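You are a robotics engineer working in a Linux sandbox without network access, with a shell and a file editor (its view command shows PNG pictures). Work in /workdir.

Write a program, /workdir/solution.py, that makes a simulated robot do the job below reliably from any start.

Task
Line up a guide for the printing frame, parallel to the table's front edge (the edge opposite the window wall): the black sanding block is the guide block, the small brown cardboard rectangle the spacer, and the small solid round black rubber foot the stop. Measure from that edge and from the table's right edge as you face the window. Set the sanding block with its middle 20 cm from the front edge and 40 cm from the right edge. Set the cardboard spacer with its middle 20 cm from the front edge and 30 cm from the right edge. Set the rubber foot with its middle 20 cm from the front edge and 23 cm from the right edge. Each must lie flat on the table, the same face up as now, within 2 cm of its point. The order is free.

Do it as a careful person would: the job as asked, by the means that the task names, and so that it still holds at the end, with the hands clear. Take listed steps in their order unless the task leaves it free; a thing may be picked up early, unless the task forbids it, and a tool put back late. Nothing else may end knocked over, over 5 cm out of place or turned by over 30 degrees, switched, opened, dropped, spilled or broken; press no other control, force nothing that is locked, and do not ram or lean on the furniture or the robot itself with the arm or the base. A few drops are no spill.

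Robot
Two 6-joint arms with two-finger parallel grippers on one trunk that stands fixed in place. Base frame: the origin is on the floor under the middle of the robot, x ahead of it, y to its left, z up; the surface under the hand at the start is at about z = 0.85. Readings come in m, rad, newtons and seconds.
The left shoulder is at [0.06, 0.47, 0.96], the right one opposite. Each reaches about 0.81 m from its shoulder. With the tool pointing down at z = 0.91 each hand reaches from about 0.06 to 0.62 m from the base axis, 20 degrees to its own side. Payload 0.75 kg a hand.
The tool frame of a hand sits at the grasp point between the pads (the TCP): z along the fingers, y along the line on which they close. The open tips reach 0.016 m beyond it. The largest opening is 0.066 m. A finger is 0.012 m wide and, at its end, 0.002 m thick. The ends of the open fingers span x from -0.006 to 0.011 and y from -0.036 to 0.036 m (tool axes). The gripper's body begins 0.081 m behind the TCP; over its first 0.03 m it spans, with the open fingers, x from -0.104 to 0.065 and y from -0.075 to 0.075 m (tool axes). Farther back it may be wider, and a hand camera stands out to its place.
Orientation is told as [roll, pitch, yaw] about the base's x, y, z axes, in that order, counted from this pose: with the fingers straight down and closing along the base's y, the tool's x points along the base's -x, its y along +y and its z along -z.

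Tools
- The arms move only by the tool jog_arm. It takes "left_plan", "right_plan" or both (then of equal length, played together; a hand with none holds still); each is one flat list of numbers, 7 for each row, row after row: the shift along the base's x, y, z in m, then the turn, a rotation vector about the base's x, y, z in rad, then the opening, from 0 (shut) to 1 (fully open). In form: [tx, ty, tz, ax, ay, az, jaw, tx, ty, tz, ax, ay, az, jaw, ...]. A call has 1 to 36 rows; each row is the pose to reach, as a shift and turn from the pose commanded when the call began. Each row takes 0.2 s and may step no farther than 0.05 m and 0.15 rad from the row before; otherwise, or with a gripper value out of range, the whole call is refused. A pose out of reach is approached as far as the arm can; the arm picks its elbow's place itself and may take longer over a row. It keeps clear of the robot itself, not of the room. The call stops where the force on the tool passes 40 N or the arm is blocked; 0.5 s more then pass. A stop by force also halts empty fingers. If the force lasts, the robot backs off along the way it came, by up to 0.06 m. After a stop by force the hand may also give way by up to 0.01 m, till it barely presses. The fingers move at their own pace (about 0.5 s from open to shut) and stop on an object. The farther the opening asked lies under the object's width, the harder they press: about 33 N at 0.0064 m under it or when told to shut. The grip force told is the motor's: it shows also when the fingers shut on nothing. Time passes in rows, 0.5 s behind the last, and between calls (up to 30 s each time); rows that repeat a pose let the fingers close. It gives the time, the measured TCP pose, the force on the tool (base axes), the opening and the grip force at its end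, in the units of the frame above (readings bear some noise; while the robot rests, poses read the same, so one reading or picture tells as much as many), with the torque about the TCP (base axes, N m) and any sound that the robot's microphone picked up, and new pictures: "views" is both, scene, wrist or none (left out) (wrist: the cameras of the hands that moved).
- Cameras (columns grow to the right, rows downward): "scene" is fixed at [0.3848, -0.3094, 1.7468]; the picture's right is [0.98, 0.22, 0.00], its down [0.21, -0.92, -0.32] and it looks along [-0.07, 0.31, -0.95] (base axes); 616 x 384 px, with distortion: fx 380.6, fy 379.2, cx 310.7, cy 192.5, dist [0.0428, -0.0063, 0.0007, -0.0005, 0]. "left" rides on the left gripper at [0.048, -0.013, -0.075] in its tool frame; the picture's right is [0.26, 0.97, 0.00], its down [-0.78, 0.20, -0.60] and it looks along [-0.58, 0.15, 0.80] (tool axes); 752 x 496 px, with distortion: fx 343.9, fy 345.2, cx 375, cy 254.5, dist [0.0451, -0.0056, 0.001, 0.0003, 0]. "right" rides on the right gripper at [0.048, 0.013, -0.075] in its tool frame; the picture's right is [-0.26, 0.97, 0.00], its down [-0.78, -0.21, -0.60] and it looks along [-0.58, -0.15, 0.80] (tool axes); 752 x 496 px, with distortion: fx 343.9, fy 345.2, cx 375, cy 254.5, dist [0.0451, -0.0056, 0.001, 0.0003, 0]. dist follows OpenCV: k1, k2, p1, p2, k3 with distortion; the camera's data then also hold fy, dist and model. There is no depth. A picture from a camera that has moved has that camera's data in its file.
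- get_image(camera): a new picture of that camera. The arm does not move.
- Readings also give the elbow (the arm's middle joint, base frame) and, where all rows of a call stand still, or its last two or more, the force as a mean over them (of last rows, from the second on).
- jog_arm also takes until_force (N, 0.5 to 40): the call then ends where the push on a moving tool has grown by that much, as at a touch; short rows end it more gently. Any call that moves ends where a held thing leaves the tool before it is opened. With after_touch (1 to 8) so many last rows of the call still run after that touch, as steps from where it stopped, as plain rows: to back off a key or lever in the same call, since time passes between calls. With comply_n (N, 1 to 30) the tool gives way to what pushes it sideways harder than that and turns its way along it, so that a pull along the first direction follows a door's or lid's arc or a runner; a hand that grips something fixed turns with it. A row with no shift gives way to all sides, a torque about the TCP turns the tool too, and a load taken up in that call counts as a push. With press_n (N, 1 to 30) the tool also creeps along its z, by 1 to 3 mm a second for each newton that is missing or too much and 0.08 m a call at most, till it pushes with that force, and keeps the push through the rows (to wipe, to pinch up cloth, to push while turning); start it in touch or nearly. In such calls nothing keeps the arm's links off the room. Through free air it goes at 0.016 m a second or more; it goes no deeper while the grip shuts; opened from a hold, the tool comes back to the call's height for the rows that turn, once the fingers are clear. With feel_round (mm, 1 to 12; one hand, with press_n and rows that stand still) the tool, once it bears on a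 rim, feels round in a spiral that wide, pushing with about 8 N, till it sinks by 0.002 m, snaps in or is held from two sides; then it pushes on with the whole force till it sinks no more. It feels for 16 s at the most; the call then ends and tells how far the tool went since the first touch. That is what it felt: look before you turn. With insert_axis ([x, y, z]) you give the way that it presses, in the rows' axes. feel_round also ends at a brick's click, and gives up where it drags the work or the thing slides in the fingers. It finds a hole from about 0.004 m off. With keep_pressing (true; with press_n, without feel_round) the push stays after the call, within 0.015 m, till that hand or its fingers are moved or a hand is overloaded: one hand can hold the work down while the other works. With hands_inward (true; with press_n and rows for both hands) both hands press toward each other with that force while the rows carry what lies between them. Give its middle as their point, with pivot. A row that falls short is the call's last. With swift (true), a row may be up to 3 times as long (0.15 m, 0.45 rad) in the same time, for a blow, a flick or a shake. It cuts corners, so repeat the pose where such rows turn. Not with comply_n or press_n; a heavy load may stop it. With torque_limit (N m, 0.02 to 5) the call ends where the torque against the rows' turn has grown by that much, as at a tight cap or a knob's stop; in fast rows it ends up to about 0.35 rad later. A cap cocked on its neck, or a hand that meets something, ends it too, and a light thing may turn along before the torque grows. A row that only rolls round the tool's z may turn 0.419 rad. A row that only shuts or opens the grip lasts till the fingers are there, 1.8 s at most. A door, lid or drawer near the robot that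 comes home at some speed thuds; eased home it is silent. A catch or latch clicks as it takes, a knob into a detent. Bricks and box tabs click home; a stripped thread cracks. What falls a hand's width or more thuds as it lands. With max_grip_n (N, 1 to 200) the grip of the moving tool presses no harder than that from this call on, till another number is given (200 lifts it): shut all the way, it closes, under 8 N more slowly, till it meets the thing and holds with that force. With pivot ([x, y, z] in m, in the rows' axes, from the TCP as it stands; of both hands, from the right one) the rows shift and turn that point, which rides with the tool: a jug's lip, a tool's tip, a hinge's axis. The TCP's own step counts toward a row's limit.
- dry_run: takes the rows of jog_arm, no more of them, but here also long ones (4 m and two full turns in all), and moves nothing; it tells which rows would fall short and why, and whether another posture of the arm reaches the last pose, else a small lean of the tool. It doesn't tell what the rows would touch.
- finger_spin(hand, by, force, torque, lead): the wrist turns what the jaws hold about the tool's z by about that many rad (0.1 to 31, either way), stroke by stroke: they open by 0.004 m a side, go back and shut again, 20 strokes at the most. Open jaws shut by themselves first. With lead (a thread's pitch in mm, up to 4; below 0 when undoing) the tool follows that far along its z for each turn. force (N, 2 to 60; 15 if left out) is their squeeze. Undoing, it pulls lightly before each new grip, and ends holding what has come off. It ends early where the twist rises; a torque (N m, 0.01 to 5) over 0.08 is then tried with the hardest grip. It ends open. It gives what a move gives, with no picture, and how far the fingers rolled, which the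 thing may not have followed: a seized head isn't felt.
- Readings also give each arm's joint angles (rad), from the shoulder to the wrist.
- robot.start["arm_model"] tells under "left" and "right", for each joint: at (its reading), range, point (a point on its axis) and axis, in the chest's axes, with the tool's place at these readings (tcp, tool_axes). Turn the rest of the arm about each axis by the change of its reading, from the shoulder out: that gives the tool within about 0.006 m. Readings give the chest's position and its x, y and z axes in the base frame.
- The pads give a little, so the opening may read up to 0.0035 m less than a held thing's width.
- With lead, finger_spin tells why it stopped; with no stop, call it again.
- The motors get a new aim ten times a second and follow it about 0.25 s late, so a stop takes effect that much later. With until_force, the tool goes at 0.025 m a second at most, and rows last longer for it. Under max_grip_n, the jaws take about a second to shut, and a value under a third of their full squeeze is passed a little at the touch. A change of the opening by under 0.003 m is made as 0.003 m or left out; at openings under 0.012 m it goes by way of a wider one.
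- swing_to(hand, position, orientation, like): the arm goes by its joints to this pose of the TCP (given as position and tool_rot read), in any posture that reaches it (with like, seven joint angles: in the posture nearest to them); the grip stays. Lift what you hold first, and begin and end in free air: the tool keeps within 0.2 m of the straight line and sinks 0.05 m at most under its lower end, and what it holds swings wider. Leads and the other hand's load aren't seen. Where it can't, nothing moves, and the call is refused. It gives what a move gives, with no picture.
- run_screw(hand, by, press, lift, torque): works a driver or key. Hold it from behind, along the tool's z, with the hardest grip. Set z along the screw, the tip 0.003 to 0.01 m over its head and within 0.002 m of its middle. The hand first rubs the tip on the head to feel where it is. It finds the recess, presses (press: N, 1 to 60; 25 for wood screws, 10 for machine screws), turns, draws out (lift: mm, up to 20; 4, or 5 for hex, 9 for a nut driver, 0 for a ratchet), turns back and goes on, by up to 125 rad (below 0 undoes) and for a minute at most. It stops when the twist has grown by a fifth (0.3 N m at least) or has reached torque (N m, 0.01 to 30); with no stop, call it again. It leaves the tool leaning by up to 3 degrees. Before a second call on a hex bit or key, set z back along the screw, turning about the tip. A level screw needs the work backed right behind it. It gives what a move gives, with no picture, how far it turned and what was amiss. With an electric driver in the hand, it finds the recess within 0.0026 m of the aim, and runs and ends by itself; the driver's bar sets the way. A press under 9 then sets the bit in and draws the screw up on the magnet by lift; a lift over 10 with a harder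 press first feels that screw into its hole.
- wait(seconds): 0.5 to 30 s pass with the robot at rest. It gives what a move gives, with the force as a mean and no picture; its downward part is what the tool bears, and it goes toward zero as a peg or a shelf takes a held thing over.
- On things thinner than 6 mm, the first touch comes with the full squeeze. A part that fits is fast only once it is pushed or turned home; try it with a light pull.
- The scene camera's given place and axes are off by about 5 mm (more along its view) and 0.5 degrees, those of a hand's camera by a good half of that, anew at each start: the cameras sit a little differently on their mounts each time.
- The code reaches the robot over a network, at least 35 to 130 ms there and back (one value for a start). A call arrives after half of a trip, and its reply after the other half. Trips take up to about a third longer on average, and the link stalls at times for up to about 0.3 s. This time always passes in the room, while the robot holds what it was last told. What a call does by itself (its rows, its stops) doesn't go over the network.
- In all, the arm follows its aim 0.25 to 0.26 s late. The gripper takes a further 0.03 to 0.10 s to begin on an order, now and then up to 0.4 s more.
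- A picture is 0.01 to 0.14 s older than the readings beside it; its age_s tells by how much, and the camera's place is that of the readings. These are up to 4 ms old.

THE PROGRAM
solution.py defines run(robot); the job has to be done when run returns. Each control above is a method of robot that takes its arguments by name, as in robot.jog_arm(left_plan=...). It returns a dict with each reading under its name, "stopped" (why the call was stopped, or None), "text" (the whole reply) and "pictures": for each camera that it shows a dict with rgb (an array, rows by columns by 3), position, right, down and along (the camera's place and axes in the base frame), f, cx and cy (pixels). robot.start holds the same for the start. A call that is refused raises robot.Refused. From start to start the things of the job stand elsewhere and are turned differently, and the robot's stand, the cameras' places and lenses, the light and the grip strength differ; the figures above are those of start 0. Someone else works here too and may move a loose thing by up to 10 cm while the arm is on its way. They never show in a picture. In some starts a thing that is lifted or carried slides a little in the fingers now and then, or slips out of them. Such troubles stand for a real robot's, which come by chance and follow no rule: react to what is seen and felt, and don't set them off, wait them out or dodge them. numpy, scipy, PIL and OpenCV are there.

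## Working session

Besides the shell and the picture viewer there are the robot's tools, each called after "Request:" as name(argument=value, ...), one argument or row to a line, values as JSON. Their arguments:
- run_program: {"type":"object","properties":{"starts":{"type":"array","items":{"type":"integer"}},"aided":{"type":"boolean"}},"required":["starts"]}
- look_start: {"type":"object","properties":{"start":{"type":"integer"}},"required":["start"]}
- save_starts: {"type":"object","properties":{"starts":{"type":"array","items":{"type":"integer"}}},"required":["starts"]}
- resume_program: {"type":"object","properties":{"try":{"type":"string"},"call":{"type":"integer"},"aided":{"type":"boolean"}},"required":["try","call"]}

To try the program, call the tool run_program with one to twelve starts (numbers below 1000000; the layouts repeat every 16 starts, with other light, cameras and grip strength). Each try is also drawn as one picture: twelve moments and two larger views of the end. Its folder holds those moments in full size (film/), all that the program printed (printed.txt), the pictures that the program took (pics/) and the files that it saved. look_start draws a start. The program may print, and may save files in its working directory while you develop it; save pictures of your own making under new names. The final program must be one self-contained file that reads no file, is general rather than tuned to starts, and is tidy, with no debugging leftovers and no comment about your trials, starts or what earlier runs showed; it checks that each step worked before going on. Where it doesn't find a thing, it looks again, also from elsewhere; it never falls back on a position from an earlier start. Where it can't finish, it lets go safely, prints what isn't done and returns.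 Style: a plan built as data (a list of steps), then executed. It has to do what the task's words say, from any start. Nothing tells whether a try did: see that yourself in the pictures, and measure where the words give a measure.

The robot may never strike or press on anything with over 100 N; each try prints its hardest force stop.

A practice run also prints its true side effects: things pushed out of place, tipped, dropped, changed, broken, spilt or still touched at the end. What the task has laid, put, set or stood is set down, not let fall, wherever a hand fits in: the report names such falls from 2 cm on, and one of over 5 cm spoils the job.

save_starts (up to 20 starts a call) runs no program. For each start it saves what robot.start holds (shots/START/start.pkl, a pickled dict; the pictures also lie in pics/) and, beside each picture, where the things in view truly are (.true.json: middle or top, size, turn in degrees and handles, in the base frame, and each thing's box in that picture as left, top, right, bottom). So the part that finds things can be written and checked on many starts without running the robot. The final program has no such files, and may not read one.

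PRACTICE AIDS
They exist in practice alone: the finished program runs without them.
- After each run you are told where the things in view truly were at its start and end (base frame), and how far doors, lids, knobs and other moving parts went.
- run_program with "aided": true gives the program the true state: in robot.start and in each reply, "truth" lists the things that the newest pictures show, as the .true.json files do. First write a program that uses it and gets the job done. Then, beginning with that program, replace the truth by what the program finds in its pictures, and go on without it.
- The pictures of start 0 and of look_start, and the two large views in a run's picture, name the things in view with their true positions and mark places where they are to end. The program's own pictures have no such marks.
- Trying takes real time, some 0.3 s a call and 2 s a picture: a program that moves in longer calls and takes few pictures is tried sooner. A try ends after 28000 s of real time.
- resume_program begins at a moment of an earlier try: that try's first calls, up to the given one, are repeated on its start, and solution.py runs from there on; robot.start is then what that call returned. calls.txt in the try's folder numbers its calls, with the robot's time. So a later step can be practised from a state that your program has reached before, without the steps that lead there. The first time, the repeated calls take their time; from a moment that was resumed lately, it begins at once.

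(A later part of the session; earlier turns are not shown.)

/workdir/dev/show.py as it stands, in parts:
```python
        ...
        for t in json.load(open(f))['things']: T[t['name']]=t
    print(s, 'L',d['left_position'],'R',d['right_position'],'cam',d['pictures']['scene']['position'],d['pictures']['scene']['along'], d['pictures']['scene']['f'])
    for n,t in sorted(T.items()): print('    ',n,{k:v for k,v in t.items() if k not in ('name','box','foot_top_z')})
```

View /workdir/dev/sc1.png

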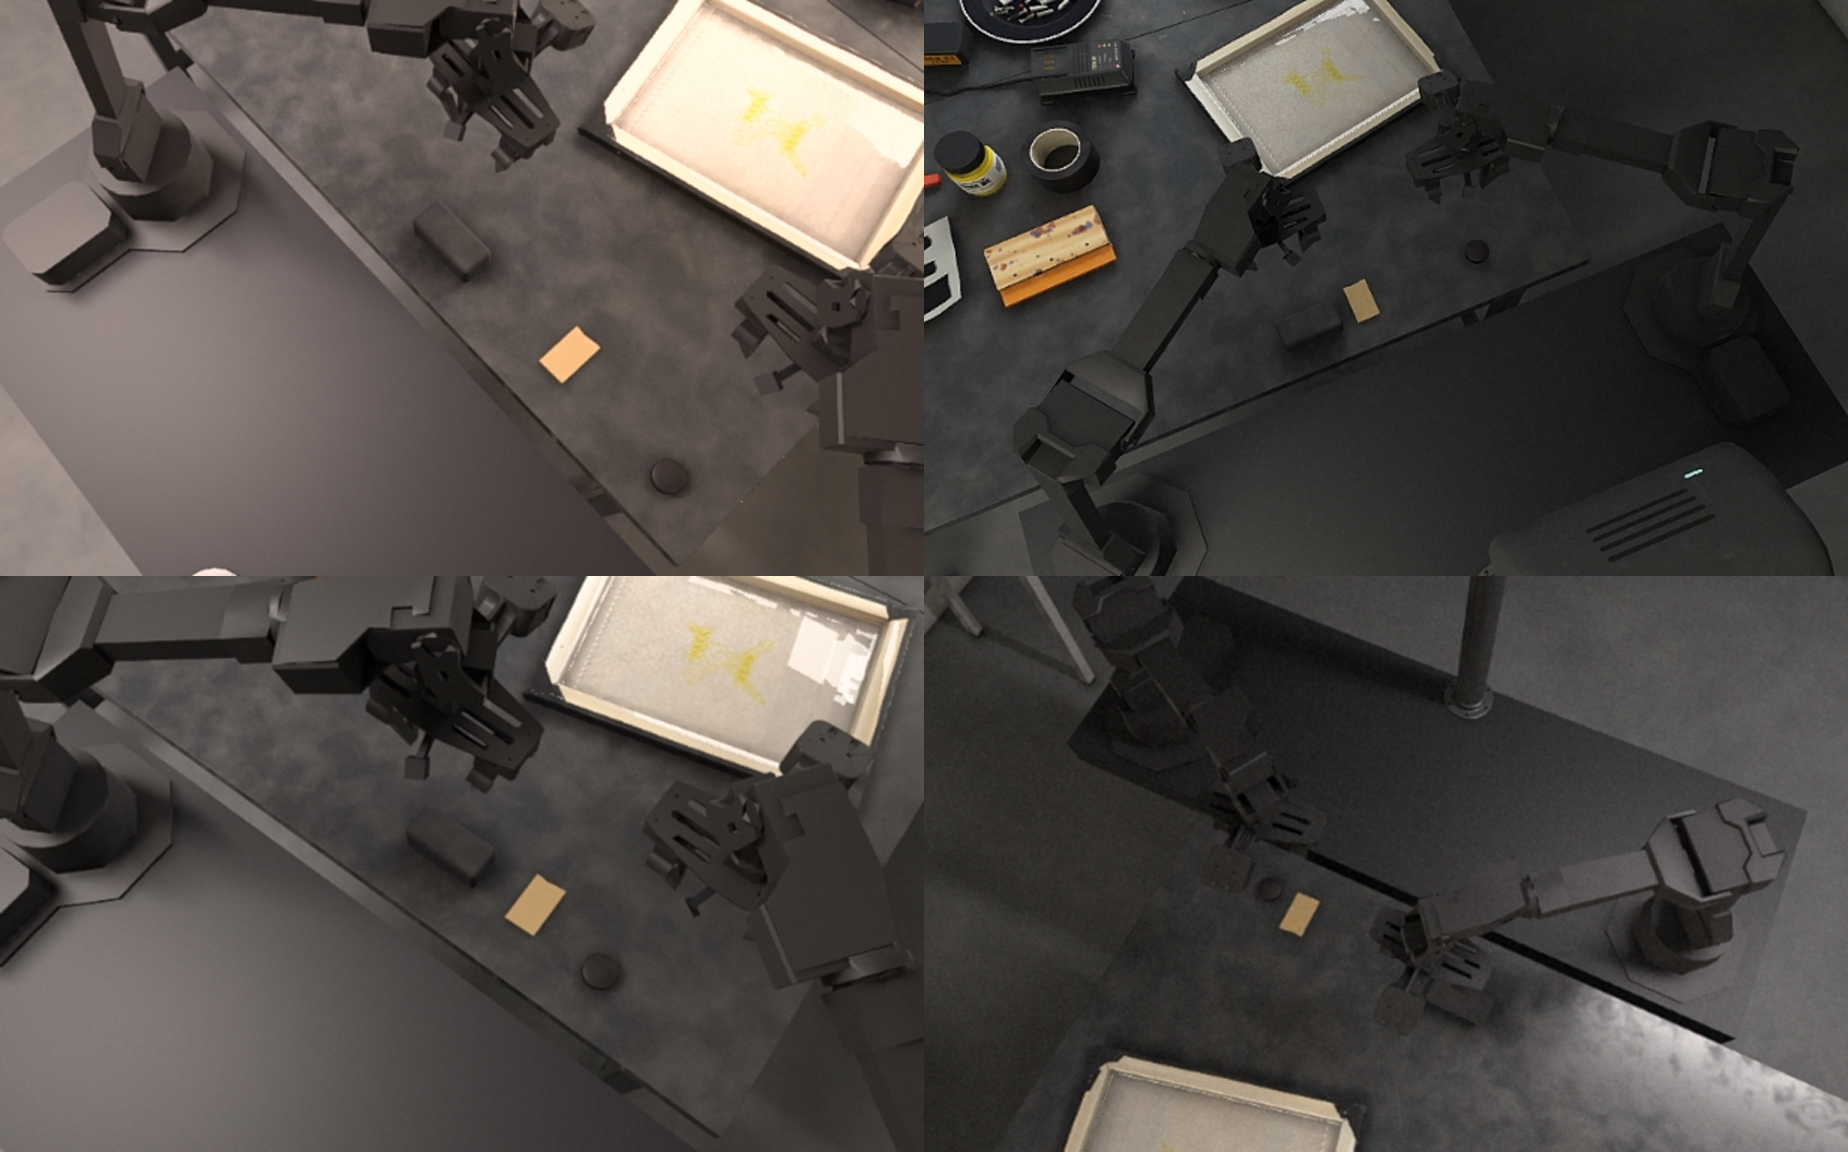

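View /workdir/dev/sc2.png

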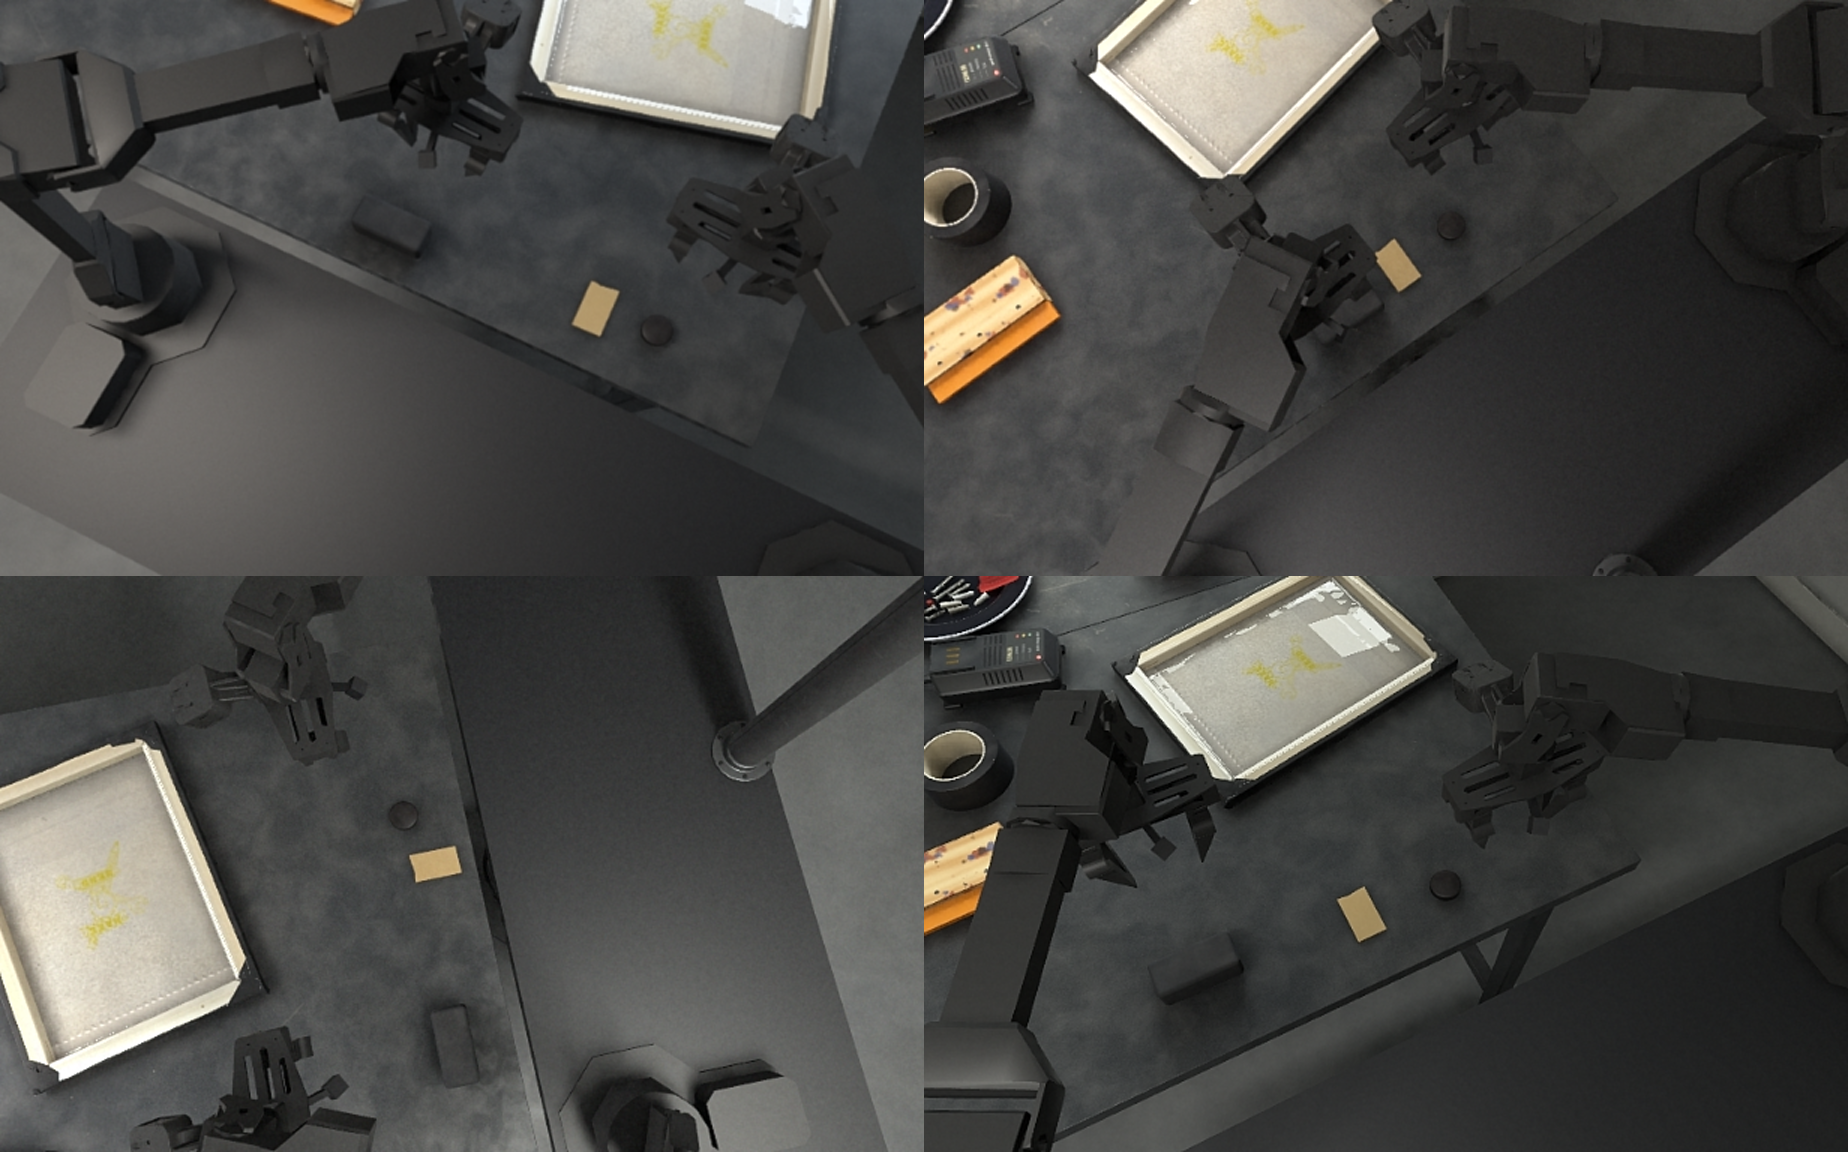

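View /workdir/dev/sc3.png

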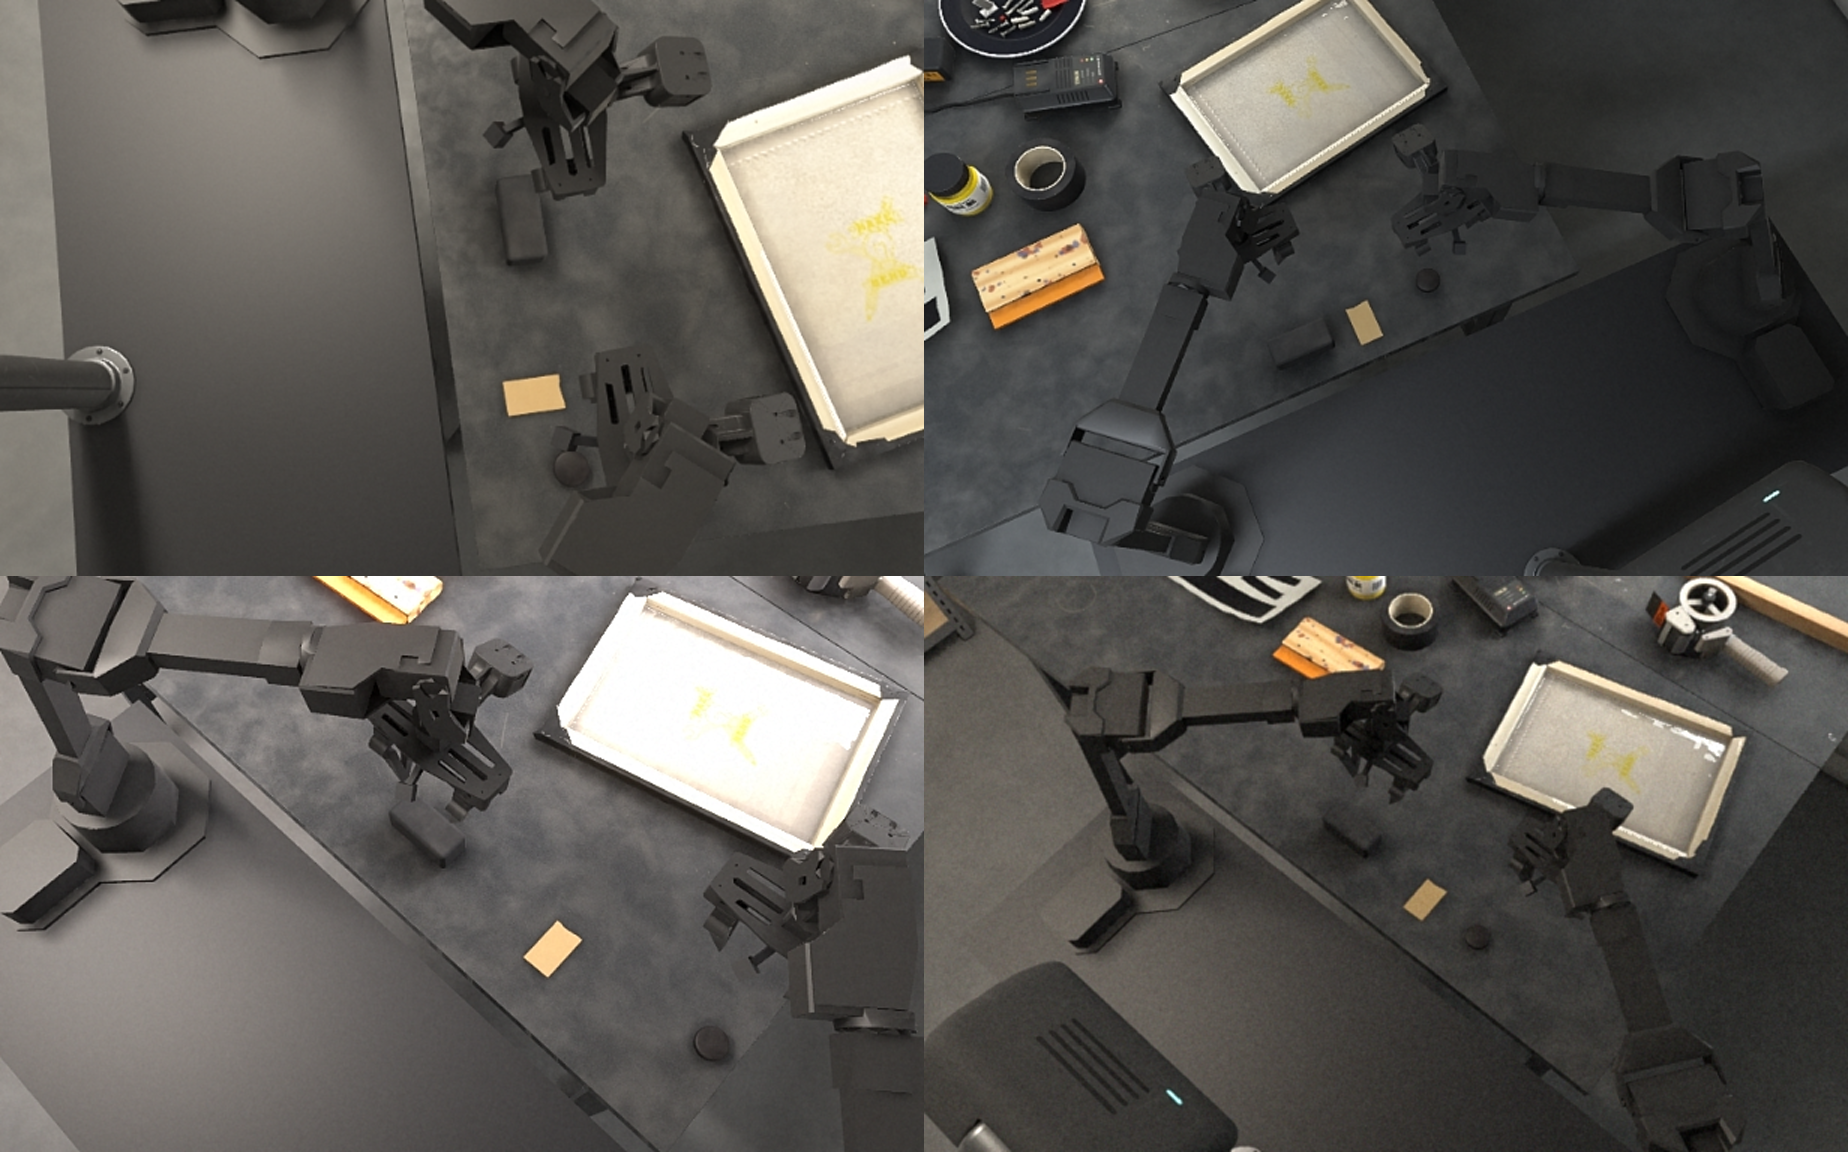

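```bash
cd /workdir; cat > dev/common.py <<'E'
import pickle, json, glob, cv2, numpy as np
def load(s):
    d=pickle.load(open(f'/workdir/shots/{s}/start.pkl','rb'))
    T={}
    for f in glob.glob(f'/workdir/shots/{s}/pics/*.true.json'):
        for t in json.load(open(f))['things']: T[t['name']]=t
    return d,T
def project(p,P):
    P=np.asarray(P,float); d=P-np.asarray(p['position'])
    z=d@np.asarray(p['along']); x=d@np.asarray(p['right'])/z; y=d@np.asarray(p['down'])/z
    k1,k2,p1,p2,k3=p['dist']; r2=x*x+y*y; g=1+k1*r2+k2*r2*r2+k3*r2**3
    xd=x*g+2*p1*x*y+p2*(r2+2*x*x); yd=y*g+p1*(r2+2*y*y)+2*p2*x*y
    u=p['f']*xd+p['cx']; v=p['fy']*yd+p['cy']
    bad=(z<0.01)|(r2>3)
    return np.stack([np.where(bad,-99,u),np.where(bad,-99,v)],-1)
def topview(p,x0,x1,y0,y1,res,z=0.85):
    xs=np.arange(x1,x0,-res); ys=np.arange(y1,y0,-res)
    X,Y=np.meshgrid(xs,ys,indexing='ij')
    uv=project(p,np.stack([X,Y,np.full_like(X,z)],-1)).astype(np.float32)
    return cv2.remap(p['rgb'],uv[...,0],uv[...,1],cv2.INTER_CUBIC)
def stretch(im,lo=0.45,hi=1.6):
    g=im.mean(2); m=np.median(g[g>0])
    return np.clip((im.astype(np.float32)/m-lo)/(hi-lo)*255,0,255).astype(np.uint8)
E
python3 - <<'E'
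import sys; sys.path.insert(0,'/workdir/dev')
from common import *
ims=[]
for s in range(16):
    d,T=load(s)
    im=stretch(topview(d['pictures']['scene'],0.12,0.62,-0.48,0.42,0.002))
    c=T['work table']['centre']; fx=c[0]-0.665; ry=c[1]-0.766
    px=lambda x,y:(int(round((0.42-y)/0.002)),int(round((0.62-x)/0.002)))
    cv2.circle(im,px(fx,ry),2,(255,0,0),-1); cv2.circle(im,px(0.6,ry),2,(255,0,0),-1); cv2.circle(im,px(fx,0.4),2,(255,0,0),-1)
    cv2.putText(im,str(s),(5,20),0,0.6,(0,255,0),2)
    ims.append(im[...,::-1])
cv2.imwrite('/workdir/dev/top.png',np.vstack([np.hstack(ims[4*i:4*i+4]) for i in range(4)]))
ims=[]
for s in (1,5,7,14):
    d,T=load(s)
    ims.append(np.vstack([d['pictures'][c]['rgb'][...,::-1] for c in ('left','right')]))
cv2.imwrite('/workdir/dev/wr.png',cv2.resize(np.hstack(ims),None,fx=0.66,fy=0.66,interpolation=cv2.INTER_AREA))
E
```

```text
(no output)
```

View /workdir/dev/top.png

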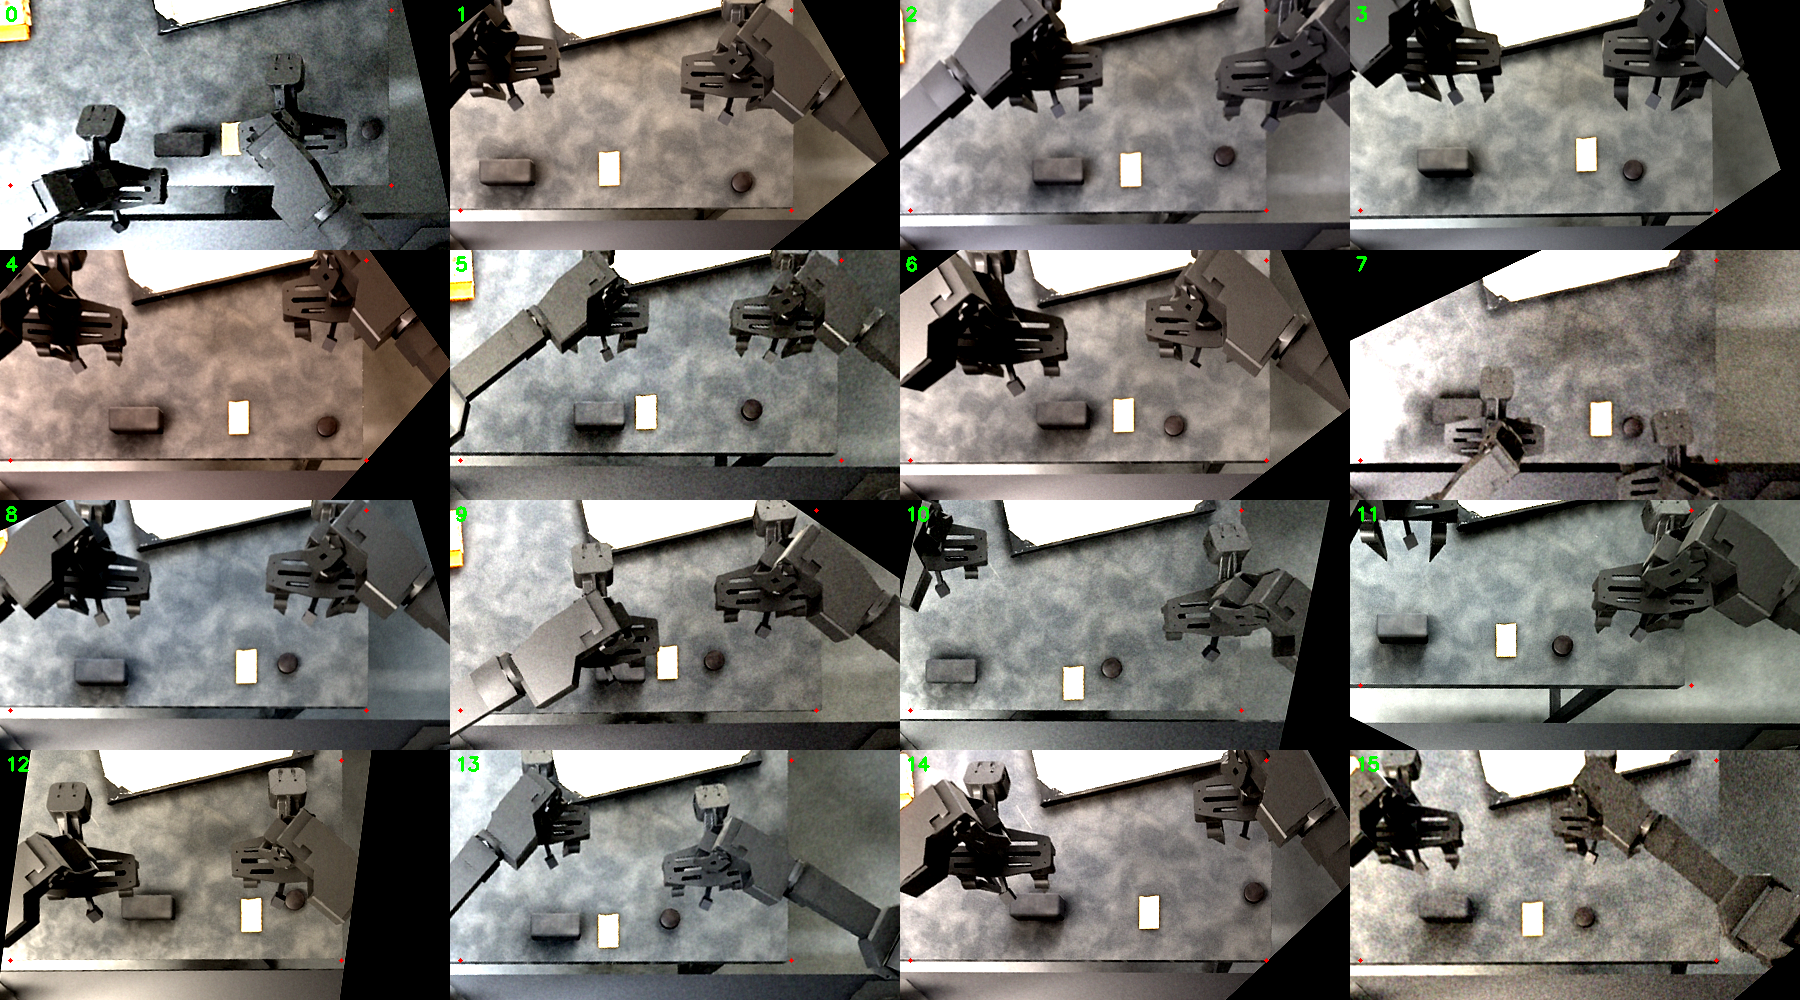

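View /workdir/dev/wr.png

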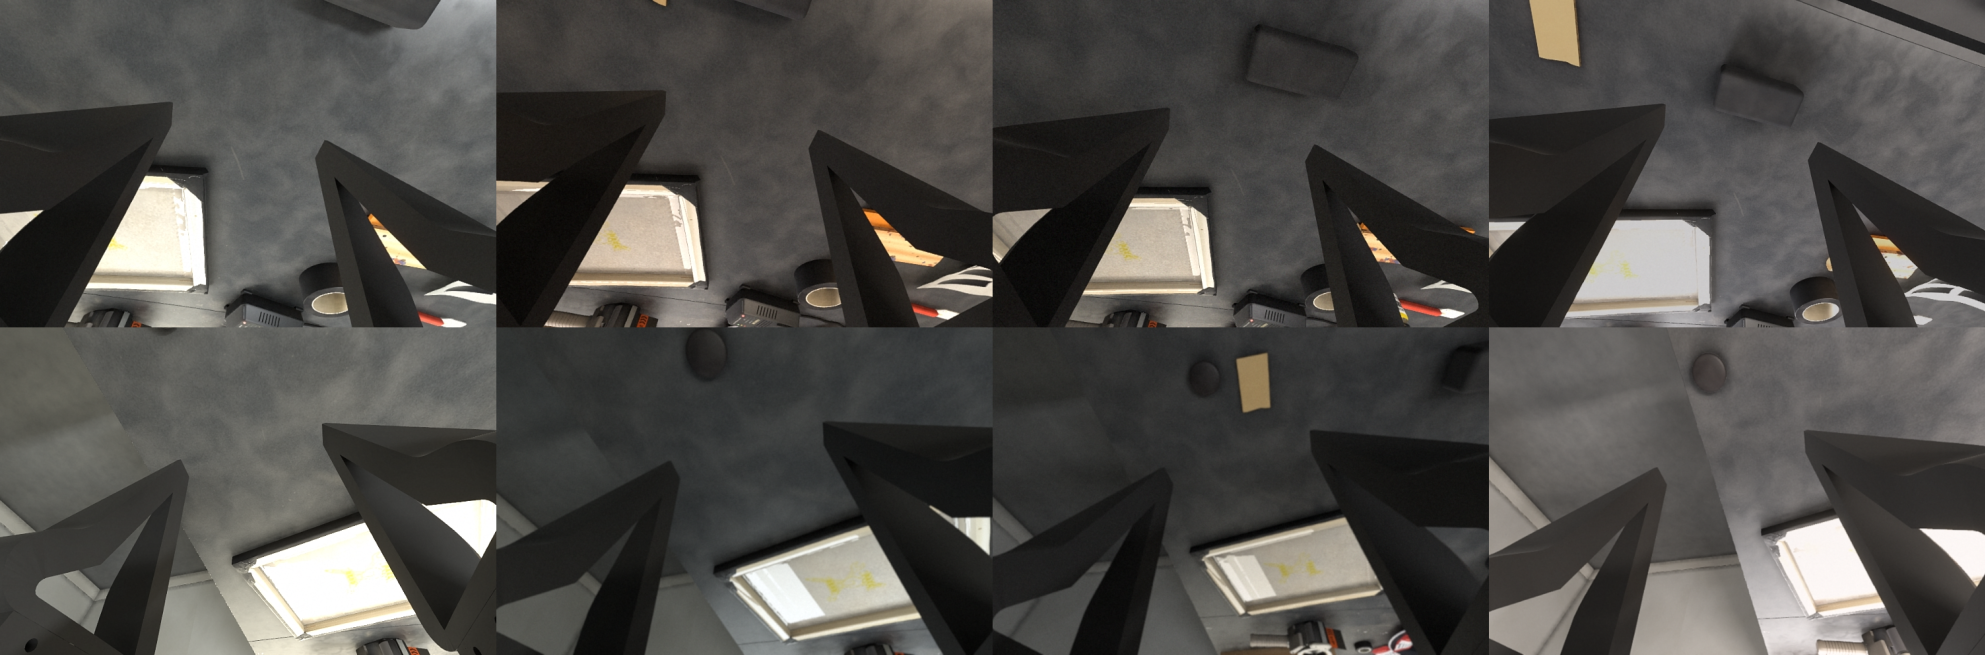

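```bash
cd /workdir; cat > solution.py <<'E'
import numpy as np, pickle
from scipy.spatial.transform import Rotation as Rot
LOG=[]
def run(robot):
    st=dict(robot.start)
    def keep(tag,r):
        st.update({k:v for k,v in r.items() if k!='pictures'})
        LOG.append((tag,r))
        print(tag,'t',r.get('time_s'),'stop',r.get('stopped'),*[(h[0],r.get(h+'_position'),r.get(h+'_tool_rot'),r.get(h+'_ft_force'),r.get(h+'_finger_gap')) for h in('left','right')])
        return r
    def rows(h,p,rpy,jaw,n=None):
        d=np.array(p)-st[h+'_position']
        w=(Rot.from_euler('xyz',rpy)*Rot.from_euler('xyz',st[h+'_tool_rot']).inv()).as_rotvec()
        m=int(max(1,np.ceil(np.linalg.norm(d)/0.035),np.ceil(np.linalg.norm(w)/0.12))) if n is None else n
        return [float(v) for i in range(1,m+1) for v in (*(d*i/m),*(w*i/m),jaw)]
    def go(tag,h,p,rpy,jaw=1,n=None,**k):
        k.setdefault('views','none')
        return keep(tag,robot.jog_arm(**{h+'_plan':rows(h,p,rpy,jaw,n)},**k))
    r=keep('park',robot.jog_arm(left_plan=rows('left',[0.30,0.58,1.08],[0,0,0],1,20),right_plan=rows('right',[0.27,-0.60,1.08],[0,0,0],1,20),views='both'))
    print(r['text']); print(r.keys())
    r=robot.get_image(camera='scene'); LOG.append(('scene2',r)); print(r['text'], r.keys())
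    print(robot.dry_run(right_plan=rows('right',[0.45,0.0,0.87],[0,0,0],1,3)))
    T={t['name']:t for t in st['truth']} if 'truth' in st else {}
    go('r1','right',[0.30,-0.2,1.02],[0,0,0],views='wrist')
    go('r2','right',[0.33,-0.1,0.97],[0,0,0],views='both')
    go('r3','right',[0.42,-0.15,0.93],[0,0,0],views='wrist')
    go('r4','right',[0.42,-0.15,0.89],[0,0,0],0.75,views='wrist')
    for i in range(10):
        r=keep('down',robot.jog_arm(right_plan=[0,0,-0.004,0,0,0,0.75],views='wrist' if i%3==0 else 'none'))
    keep('up',robot.jog_arm(right_plan=[0,0,0.04,0,0,0,0.75],views='none'))
    r=keep('touch',robot.jog_arm(right_plan=[0,0,-0.02,0,0,0,0.75,0,0,-0.045,0,0,0,0.75],until_force=4,views='wrist'))
    print(r['text'])
    keep('up',robot.jog_arm(right_plan=[0,0,0.04,0,0,0,0.75],views='none'))
    keep('shut',robot.jog_arm(right_plan=[0,0,0.0,0,0,0,0.0],views='wrist'))
    r=keep('touch',robot.jog_arm(right_plan=[0,0,-0.02,0,0,0,0,0,0,-0.045,0,0,0,0],until_force=4,views='wrist'))
    keep('up',robot.jog_arm(right_plan=[0,0,0.04,0,0,0,0],views='none'))
    go('r5','right',[0.42,-0.05,0.95],[0,-0.35,0],views='both')
    go('r6','right',[0.3,-0.3,1.05],[0,0,0],views='wrist')
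    go('r7','right',[0.27,-0.6,1.08],[0,0,0],views='none')
    go('l1','left',[0.3,0.25,1.0],[0,0,-0.8],views='wrist')
    go('l2','left',[0.3,0.15,0.96],[0,0,-1.57],views='both')
    go('l3','left',[0.42,0.1,0.93],[0,0,-1.57],views='both')
    pickle.dump(LOG,open('log.pkl','wb'))
E
```

```text
(no output)
```

Request:
run_program(
  starts=[0,5],
  aided=true,
)

```text
start 0: the program ran to its end; ended at 38 s after 29 calls; force stops 0; side effects: none; picture: runs/002_start0/film.png
truly, at the start (base frame, m): sanding block middle [0.335, 0.047, 0.87], turned -90.0 degrees; work table middle [0.915, 0.404, 0.425], turned -90.0 degrees; cardboard spacer middle [0.345, -0.045, 0.852], turned -90.0 degrees; rubber foot middle [0.361, -0.325, 0.856], turned 51.0 degrees
truly, at the end (base frame, m): sanding block middle [0.335, 0.047, 0.87], turned -90.0 degrees; work table middle [0.915, 0.404, 0.425], turned -90.0 degrees; cardboard spacer middle [0.345, -0.045, 0.852], turned -90.0 degrees; rubber foot middle [0.361, -0.325, 0.856], turned 51.0 degrees; printing screen middle [0.75, -0.073, 0.859], turned -77.0 degrees; squeegee middle [0.594, 0.449, 0.861], turned -86.0 degrees; cloth tape roll middle [0.755, 0.385, 0.874], turned -90.0 degrees
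]
right_finger_gap: 0.0499
right_grasp_force: 0.1
right_joint angles: [0.724, 0.541, 0.0, 1.401, 0.005, 1.21, 0.719]
right_elbow: [0.2139, -0.334, 1.1862]
right joints allow a turn about the tool's z of: [2.269, -3.665]
chest position: [0.0001, 0.0001, 0.9599]
chest axes: [[1.0, 0.0, 0.0], [0.0, 1.0, 0.0], [0.0, 0.0, 1.0]]
stopped in row 1 (right hand): the force on the tool changed by as much as was asked; the commanded pose now lies on the row's line, as far along as the tool got
up t 22.9 stop None ('l', [0.2981, 0.5796, 1.0879], [-0.021, -0.002, 0.003], [2.2, -0.2, 2.2], 0.0661) ('r', [0.4211, -0.1499, 0.9028], [-0.019, 0.03, 0.0], [1.3, 0.2, -7.5], 0.0499)
shut t 24.0 stop None ('l', [0.2981, 0.5796, 1.0879], [-0.021, -0.002, 0.003], [2.7, 0.3, 2.0], 0.0661) ('r', [0.4214, -0.1496, 0.906], [-0.016, 0.026, 0.0], [-1.0, -0.7, -8.3], 0.0)
touch t 25.0 stop stopped in row 1 (right hand): the force on the tool changed by as much as was asked; the commanded pose now lies on the row's line, as far along as the tool got ('l', [0.2981, 0.5796, 1.0879], [-0.021, -0.002, 0.003], [2.9, 0.1, 2.7], 0.0661) ('r', [0.4222, -0.1483, 0.9058], [-0.01, 0.021, 0.0], [6.0, 6.7, 2.5], 0.0)
up t 25.9 stop None ('l', [0.2981, 0.5797, 1.0879], [-0.021, -0.002, 0.003], [2.9, -0.9, 1.3], 0.0661) ('r', [0.4212, -0.1496, 0.9322], [-0.018, 0.031, 0.0], [0.9, 1.2, -7.1], 0.0)
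r5 t 27.3 stop None ('l', [0.2981, 0.5797, 1.0878], [-0.021, -0.002, 0.003], [1.7, 0.4, 1.0], 0.0661) ('r', [0.4212, -0.0507, 0.9658], [0.018, -0.37, 0.005], [-10.3, -15.9, -1.8], 0.0658)
r6 t 29.8 stop None ('l', [0.2981, 0.5797, 1.0878], [-0.021, -0.003, 0.003], [2.2, -1.1, 1.6], 0.0661) ('r', [0.3047, -0.2942, 1.0493], [0.0, -0.009, -0.002], [10.5, 9.0, 2.9], 0.0658)
r7 t 32.2 stop None ('l', [0.2981, 0.5798, 1.0878], [-0.021, -0.003, 0.003], [1.8, -0.1, 1.2], 0.0661) ('r', [0.2671, -0.6004, 1.0843], [0.016, -0.011, -0.004], [-6.2, 4.8, -8.0], 0.0658)
l1 t 34.9 stop None ('l', [0.2973, 0.255, 0.9988], [0.002, 0.012, -0.79], [-7.9, 8.9, -4.4], 0.0661) ('r', [0.2669, -0.602, 1.0853], [0.017, -0.012, -0.007], [-5.1, 5.1, -7.0], 0.0658)
l2 t 36.9 stop None ('l', [0.3019, 0.1482, 0.9606], [-0.007, -0.005, -1.573], [-8.4, 12.1, -4.0], 0.0661) ('r', [0.267, -0.6021, 1.0856], [0.016, -0.012, -0.007], [-5.1, 4.3, -5.4], 0.0658)
l3 t 38.3 stop None ('l', [0.4157, 0.0995, 0.9264], [-0.005, -0.007, -1.578], [-15.0, 14.7, -4.3], 0.0661) ('r', [0.2671, -0.6022, 1.0857], [0.016, -0.012, -0.007], [-4.5, 4.0, -3.8], 0.0658)

start 5: the program ran to its end; ended at 38 s after 29 calls; force stops 0; side effects: none; picture: runs/002_start5/film.png
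truly, at the start (base frame, m): sanding block middle [0.265, 0.112, 0.87], turned -90.0 degrees; work table middle [0.865, 0.404, 0.425], turned -90.0 degrees; cardboard spacer middle [0.278, 0.019, 0.852], turned -90.0 degrees; rubber foot middle [0.283, -0.189, 0.856], turned 110.0 degrees; printing screen middle [0.7, -0.072, 0.859], turned -77.0 degrees; squeegee middle [0.544, 0.45, 0.861], turned -86.0 degrees; clear tape strip middle [0.725, -0.172, 0.852], its own corners [[0.605, -0.177, 0.852], [0.616, -0.224, 0.852], [0.845, -0.168, 0.852], [0.834, -0.121, 0.852]], 100% lying open
truly, at the end (base frame, m): sanding block middle [0.265, 0.112, 0.87], turned -90.0 degrees; work table middle [0.865, 0.404, 0.425], turned -90.0 degrees; cardboard spacer middle [0.278, 0.019, 0.852], turned -90.0 degrees; rubber foot middle [0.283, -0.189, 0.856], turned 110.0 degrees; printing screen middle [0.7, -0.072, 0.859], turned -77.0 degrees; squeegee middle [0.544, 0.45, 0.861], turned -86.0 degrees; clear tape strip middle [0.725, -0.172, 0.852], its own corners [[0.605, -0.177, 0.852], [0.616, -0.224, 0.852], [0.845, -0.168, 0.852], [0.834, -0.121, 0.852]], 100% lying open; cloth tape roll middle [0.705, 0.385, 0.874], turned -90.0 degrees
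finger_gap: 0.0499
right_grasp_force: 0.1
right_joint angles: [0.726, 0.543, 0.0, 1.419, 0.002, 1.21, 0.726]
right_elbow: [0.214, -0.333, 1.1859]
right joints allow a turn about the tool's z of: [2.269, -3.665]
chest position: [-0.0, 0.0001, 0.96]
chest axes: [[1.0, 0.0, 0.0], [0.0, 1.0, 0.0], [0.0, 0.0, 1.0]]
stopped in row 1 (right hand): the force on the tool changed by as much as was asked; the commanded pose now lies on the row's line, as far along as the tool got
up t 22.6 stop None ('l', [0.2991, 0.5809, 1.087], [-0.017, -0.005, 0.004], [-0.6, -0.1, -2.1], 0.066) ('r', [0.4161, -0.1536, 0.8956], [-0.04, 0.045, -0.002], [-1.3, -0.8, -8.5], 0.0499)
shut t 23.6 stop None ('l', [0.2991, 0.5809, 1.0871], [-0.017, -0.004, 0.004], [-0.3, -0.1, -1.4], 0.066) ('r', [0.4163, -0.1532, 0.8979], [-0.038, 0.045, -0.002], [6.2, 4.0, -4.6], 0.0)
touch t 24.7 stop stopped in row 1 (right hand): the force on the tool changed by as much as was asked; the commanded pose now lies on the row's line, as far along as the tool got ('l', [0.2991, 0.5809, 1.0871], [-0.017, -0.004, 0.004], [0.7, -0.7, -1.0], 0.066) ('r', [0.4184, -0.1518, 0.8963], [-0.033, 0.033, 0.0], [12.0, 9.7, 2.3], 0.0)
up t 25.5 stop None ('l', [0.2991, 0.5809, 1.0871], [-0.017, -0.004, 0.004], [0.4, -0.2, -1.4], 0.066) ('r', [0.4162, -0.153, 0.9221], [-0.042, 0.046, -0.002], [-0.2, -1.6, -7.7], 0.0)
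r5 t 26.9 stop None ('l', [0.2991, 0.5809, 1.0871], [-0.017, -0.004, 0.004], [-0.3, 0.1, -1.1], 0.066) ('r', [0.422, -0.0504, 0.9671], [0.023, -0.372, 0.003], [-12.5, -17.9, -2.8], 0.0657)
r6 t 29.3 stop None ('l', [0.2991, 0.5809, 1.0872], [-0.017, -0.004, 0.004], [-0.2, -0.3, -0.9], 0.066) ('r', [0.3041, -0.2938, 1.0538], [0.002, -0.007, -0.005], [9.9, 9.1, 3.9], 0.0657)
r7 t 31.8 stop None ('l', [0.299, 0.5809, 1.0872], [-0.017, -0.004, 0.004], [-0.7, 0.1, -0.6], 0.066) ('r', [0.2663, -0.6017, 1.0827], [0.017, -0.009, 0.005], [-7.9, 5.6, -9.9], 0.0657)
l1 t 34.4 stop None ('l', [0.2976, 0.2561, 1.0001], [-0.002, 0.003, -0.794], [-7.5, 8.4, -3.6], 0.066) ('r', [0.2665, -0.6034, 1.0837], [0.017, -0.009, 0.004], [-7.1, 5.6, -7.5], 0.0657)
l2 t 36.4 stop None ('l', [0.3011, 0.1484, 0.9586], [-0.002, -0.002, -1.564], [-8.9, 12.7, -3.0], 0.066) ('r', [0.2667, -0.6036, 1.084], [0.016, -0.01, 0.004], [-5.3, 5.2, -6.4], 0.0657)
l3 t 37.8 stop None ('l', [0.419, 0.0968, 0.9275], [-0.005, -0.002, -1.576], [-14.3, 16.3, -4.1], 0.066) ('r', [0.2668, -0.6037, 1.0842], [0.016, -0.011, 0.002], [-4.6, 4.0, -5.4], 0.0657)
```

```bash
cd /workdir; ls runs/002_start0 runs/002_start0/pics | head -70; grep -v '^left_\|^right_\|^chest' runs/002_start0/printed.txt | sed "s/('l'.*('r',/R/" | cut -c1-330| head -48; cat runs/002_start0/calls.txt | head -8 | cut -c1-200
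```

```text
runs/002_start0:
calls.txt
film
film.png
log.pkl
pics
printed.txt
solution.py

runs/002_start0/pics:
000_left.json
000_left.png
000_right.json
000_right.png
000_scene.json
000_scene.png
001_left.json
001_left.png
001_right.json
001_right.png
001_scene.json
001_scene.png
002_scene.json
002_scene.png
004_right.json
004_right.png
005_right.json
005_right.png
005_scene.json
005_scene.png
006_right.json
006_right.png
007_right.json
007_right.png
008_right.json
008_right.png
011_right.json
011_right.png
015_right.json
015_right.png
018_right.json
018_right.png
021_right.json
021_right.png
023_right.json
023_right.png
024_right.json
024_right.png
027_right.json
027_right.png
027_scene.json
027_scene.png
028_right.json
028_right.png
030_left.json
030_left.png
032_left.json
032_left.png
032_scene.json
032_scene.png
033_left.json
033_left.png
033_scene.json
033_scene.png
park t 4.6 stop None R [0.2683, -0.5982, 1.0836], [0.016, -0.005, -0.002], [-6.9, 6.0, -8.0], 0.0661)
time_s: 4.6
left joints allow a turn about the tool's z of: [2.618, -3.491]
right joints allow a turn about the tool's z of: [3.491, -2.443]
dict_keys(['stopped', 'text', 'time_s', 'left_position', 'left_tool_rot', 'left_ft_force', 'left_ft_torque', 'left_finger_gap', 'left_grasp_force', 'left_joint angles', 'left_elbow', 'right_position', 'right_tool_rot', 'right_ft_force', 'right_ft_torque', 'right_finger_gap', 'right_grasp_force', 'right_joint angles', 'right_elbo
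taken dict_keys(['stopped', 'text', 'taken', 'truth', 'pictures'])
{'stopped': None, 'text': 'right hand would fall short: row 3 (row 3: the arm is stretched; short by 0.016 m and 0.0 rad; no clear posture reaches the last pose from here; it does with the tool turned by [0.524, 0.0, 0.0] rad about the base axes)', 'right hand would fall short': 'row 3 (row 3: the arm is stretched; short by 0.01
r1 t 7.9 stop None R [0.2997, -0.2068, 1.0189], [-0.018, 0.003, 0.002], [-7.5, -9.0, -3.4], 0.0661)
r2 t 9.3 stop None R [0.3296, -0.1001, 0.9698], [-0.004, -0.003, 0.0], [-8.7, -12.9, -2.6], 0.0661)
r3 t 10.7 stop None R [0.4172, -0.1482, 0.9291], [0.003, 0.002, 0.0], [-12.4, -10.6, -0.8], 0.0661)
r4 t 11.8 stop None R [0.4222, -0.1475, 0.894], [0.012, -0.007, -0.002], [1.6, 2.4, 6.0], 0.0499)
down t 12.6 stop None R [0.4225, -0.1475, 0.8899], [0.012, -0.007, -0.002], [1.1, 1.9, 5.6], 0.0499)
down t 13.4 stop None R [0.423, -0.1472, 0.886], [0.012, -0.007, -0.002], [0.8, 0.7, 5.3], 0.0499)
down t 14.2 stop None R [0.4234, -0.1472, 0.8826], [0.014, -0.007, -0.002], [1.9, 2.2, 5.8], 0.0499)
down t 15.0 stop None R [0.4239, -0.1469, 0.8777], [0.014, -0.007, -0.002], [0.7, 1.4, 4.9], 0.0499)
down t 15.9 stop None R [0.4238, -0.147, 0.8735], [0.012, -0.007, -0.002], [2.0, 0.9, 6.0], 0.0499)
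down t 16.7 stop None R [0.4232, -0.1476, 0.8691], [0.012, -0.007, -0.002], [2.1, 1.5, 5.1], 0.0499)
down t 17.5 stop None R [0.4234, -0.1474, 0.8686], [0.014, -0.009, 0.002], [5.0, 4.7, 14.2], 0.0493)
down t 18.3 stop None R [0.4236, -0.1469, 0.8686], [0.018, -0.01, 0.005], [3.3, 2.6, 18.6], 0.049)
down t 19.2 stop None R [0.4237, -0.1468, 0.8685], [0.019, -0.014, 0.009], [0.9, 0.9, 22.2], 0.0487)
down t 20.0 stop None R [0.4238, -0.1466, 0.8684], [0.021, -0.016, 0.012], [-0.7, -1.8, 26.0], 0.0484)
up t 20.8 stop None R [0.4205, -0.1502, 0.8766], [-0.007, 0.016, 0.0], [-3.7, -3.2, -6.0], 0.0499)
touch t 22.1 stop stopped in row 1 (right hand): the force on the tool changed by as much as was asked; the commanded pose now lies on the row's line, as far along as the tool got R [0.4213, -0.1492, 0.8774], [-0.003, 0.011, 0.0], [-4.0, -3.7, -1.4], 0.0499)
time_s: 22.1
right joints allow a turn about the tool's z of: [2.269, -3.665]
stopped in row 1 (right hand): the force on the tool changed by as much as was asked; the commanded pose now lies on the row's line, as far along as the tool got
up t 22.9 stop None R [0.4211, -0.1499, 0.9028], [-0.019, 0.03, 0.0], [1.3, 0.2, -7.5], 0.0499)
shut t 24.0 stop None R [0.4214, -0.1496, 0.906], [-0.016, 0.026, 0.0], [-1.0, -0.7, -8.3], 0.0)
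touch t 25.0 stop stopped in row 1 (right hand): the force on the tool changed by as much as was asked; the commanded pose now lies on the row's line, as far along as the tool got R [0.4222, -0.1483, 0.9058], [-0.01, 0.021, 0.0], [6.0, 6.7, 2.5], 0.0)
up t 25.9 stop None R [0.4212, -0.1496, 0.9322], [-0.018, 0.031, 0.0], [0.9, 1.2, -7.1], 0.0)
r5 t 27.3 stop None R [0.4212, -0.0507, 0.9658], [0.018, -0.37, 0.005], [-10.3, -15.9, -1.8], 0.0658)
r6 t 29.8 stop None R [0.3047, -0.2942, 1.0493], [0.0, -0.009, -0.002], [10.5, 9.0, 2.9], 0.0658)
r7 t 32.2 stop None R [0.2671, -0.6004, 1.0843], [0.016, -0.011, -0.004], [-6.2, 4.8, -8.0], 0.0658)
l1 t 34.9 stop None R [0.2669, -0.602, 1.0853], [0.017, -0.012, -0.007], [-5.1, 5.1, -7.0], 0.0658)
l2 t 36.9 stop None R [0.267, -0.6021, 1.0856], [0.016, -0.012, -0.007], [-5.1, 4.3, -5.4], 0.0658)
l3 t 38.3 stop None R [0.2671, -0.6022, 1.0857], [0.016, -0.012, -0.007], [-4.5, 4.0, -3.8], 0.0658)
1 4.6 s jog_arm
2 4.8 s get_image
3 4.9 s dry_run
4 7.9 s jog_arm
5 9.3 s jog_arm
6 10.7 s jog_arm
7 11.8 s jog_arm
8 12.6 s jog_arm
```

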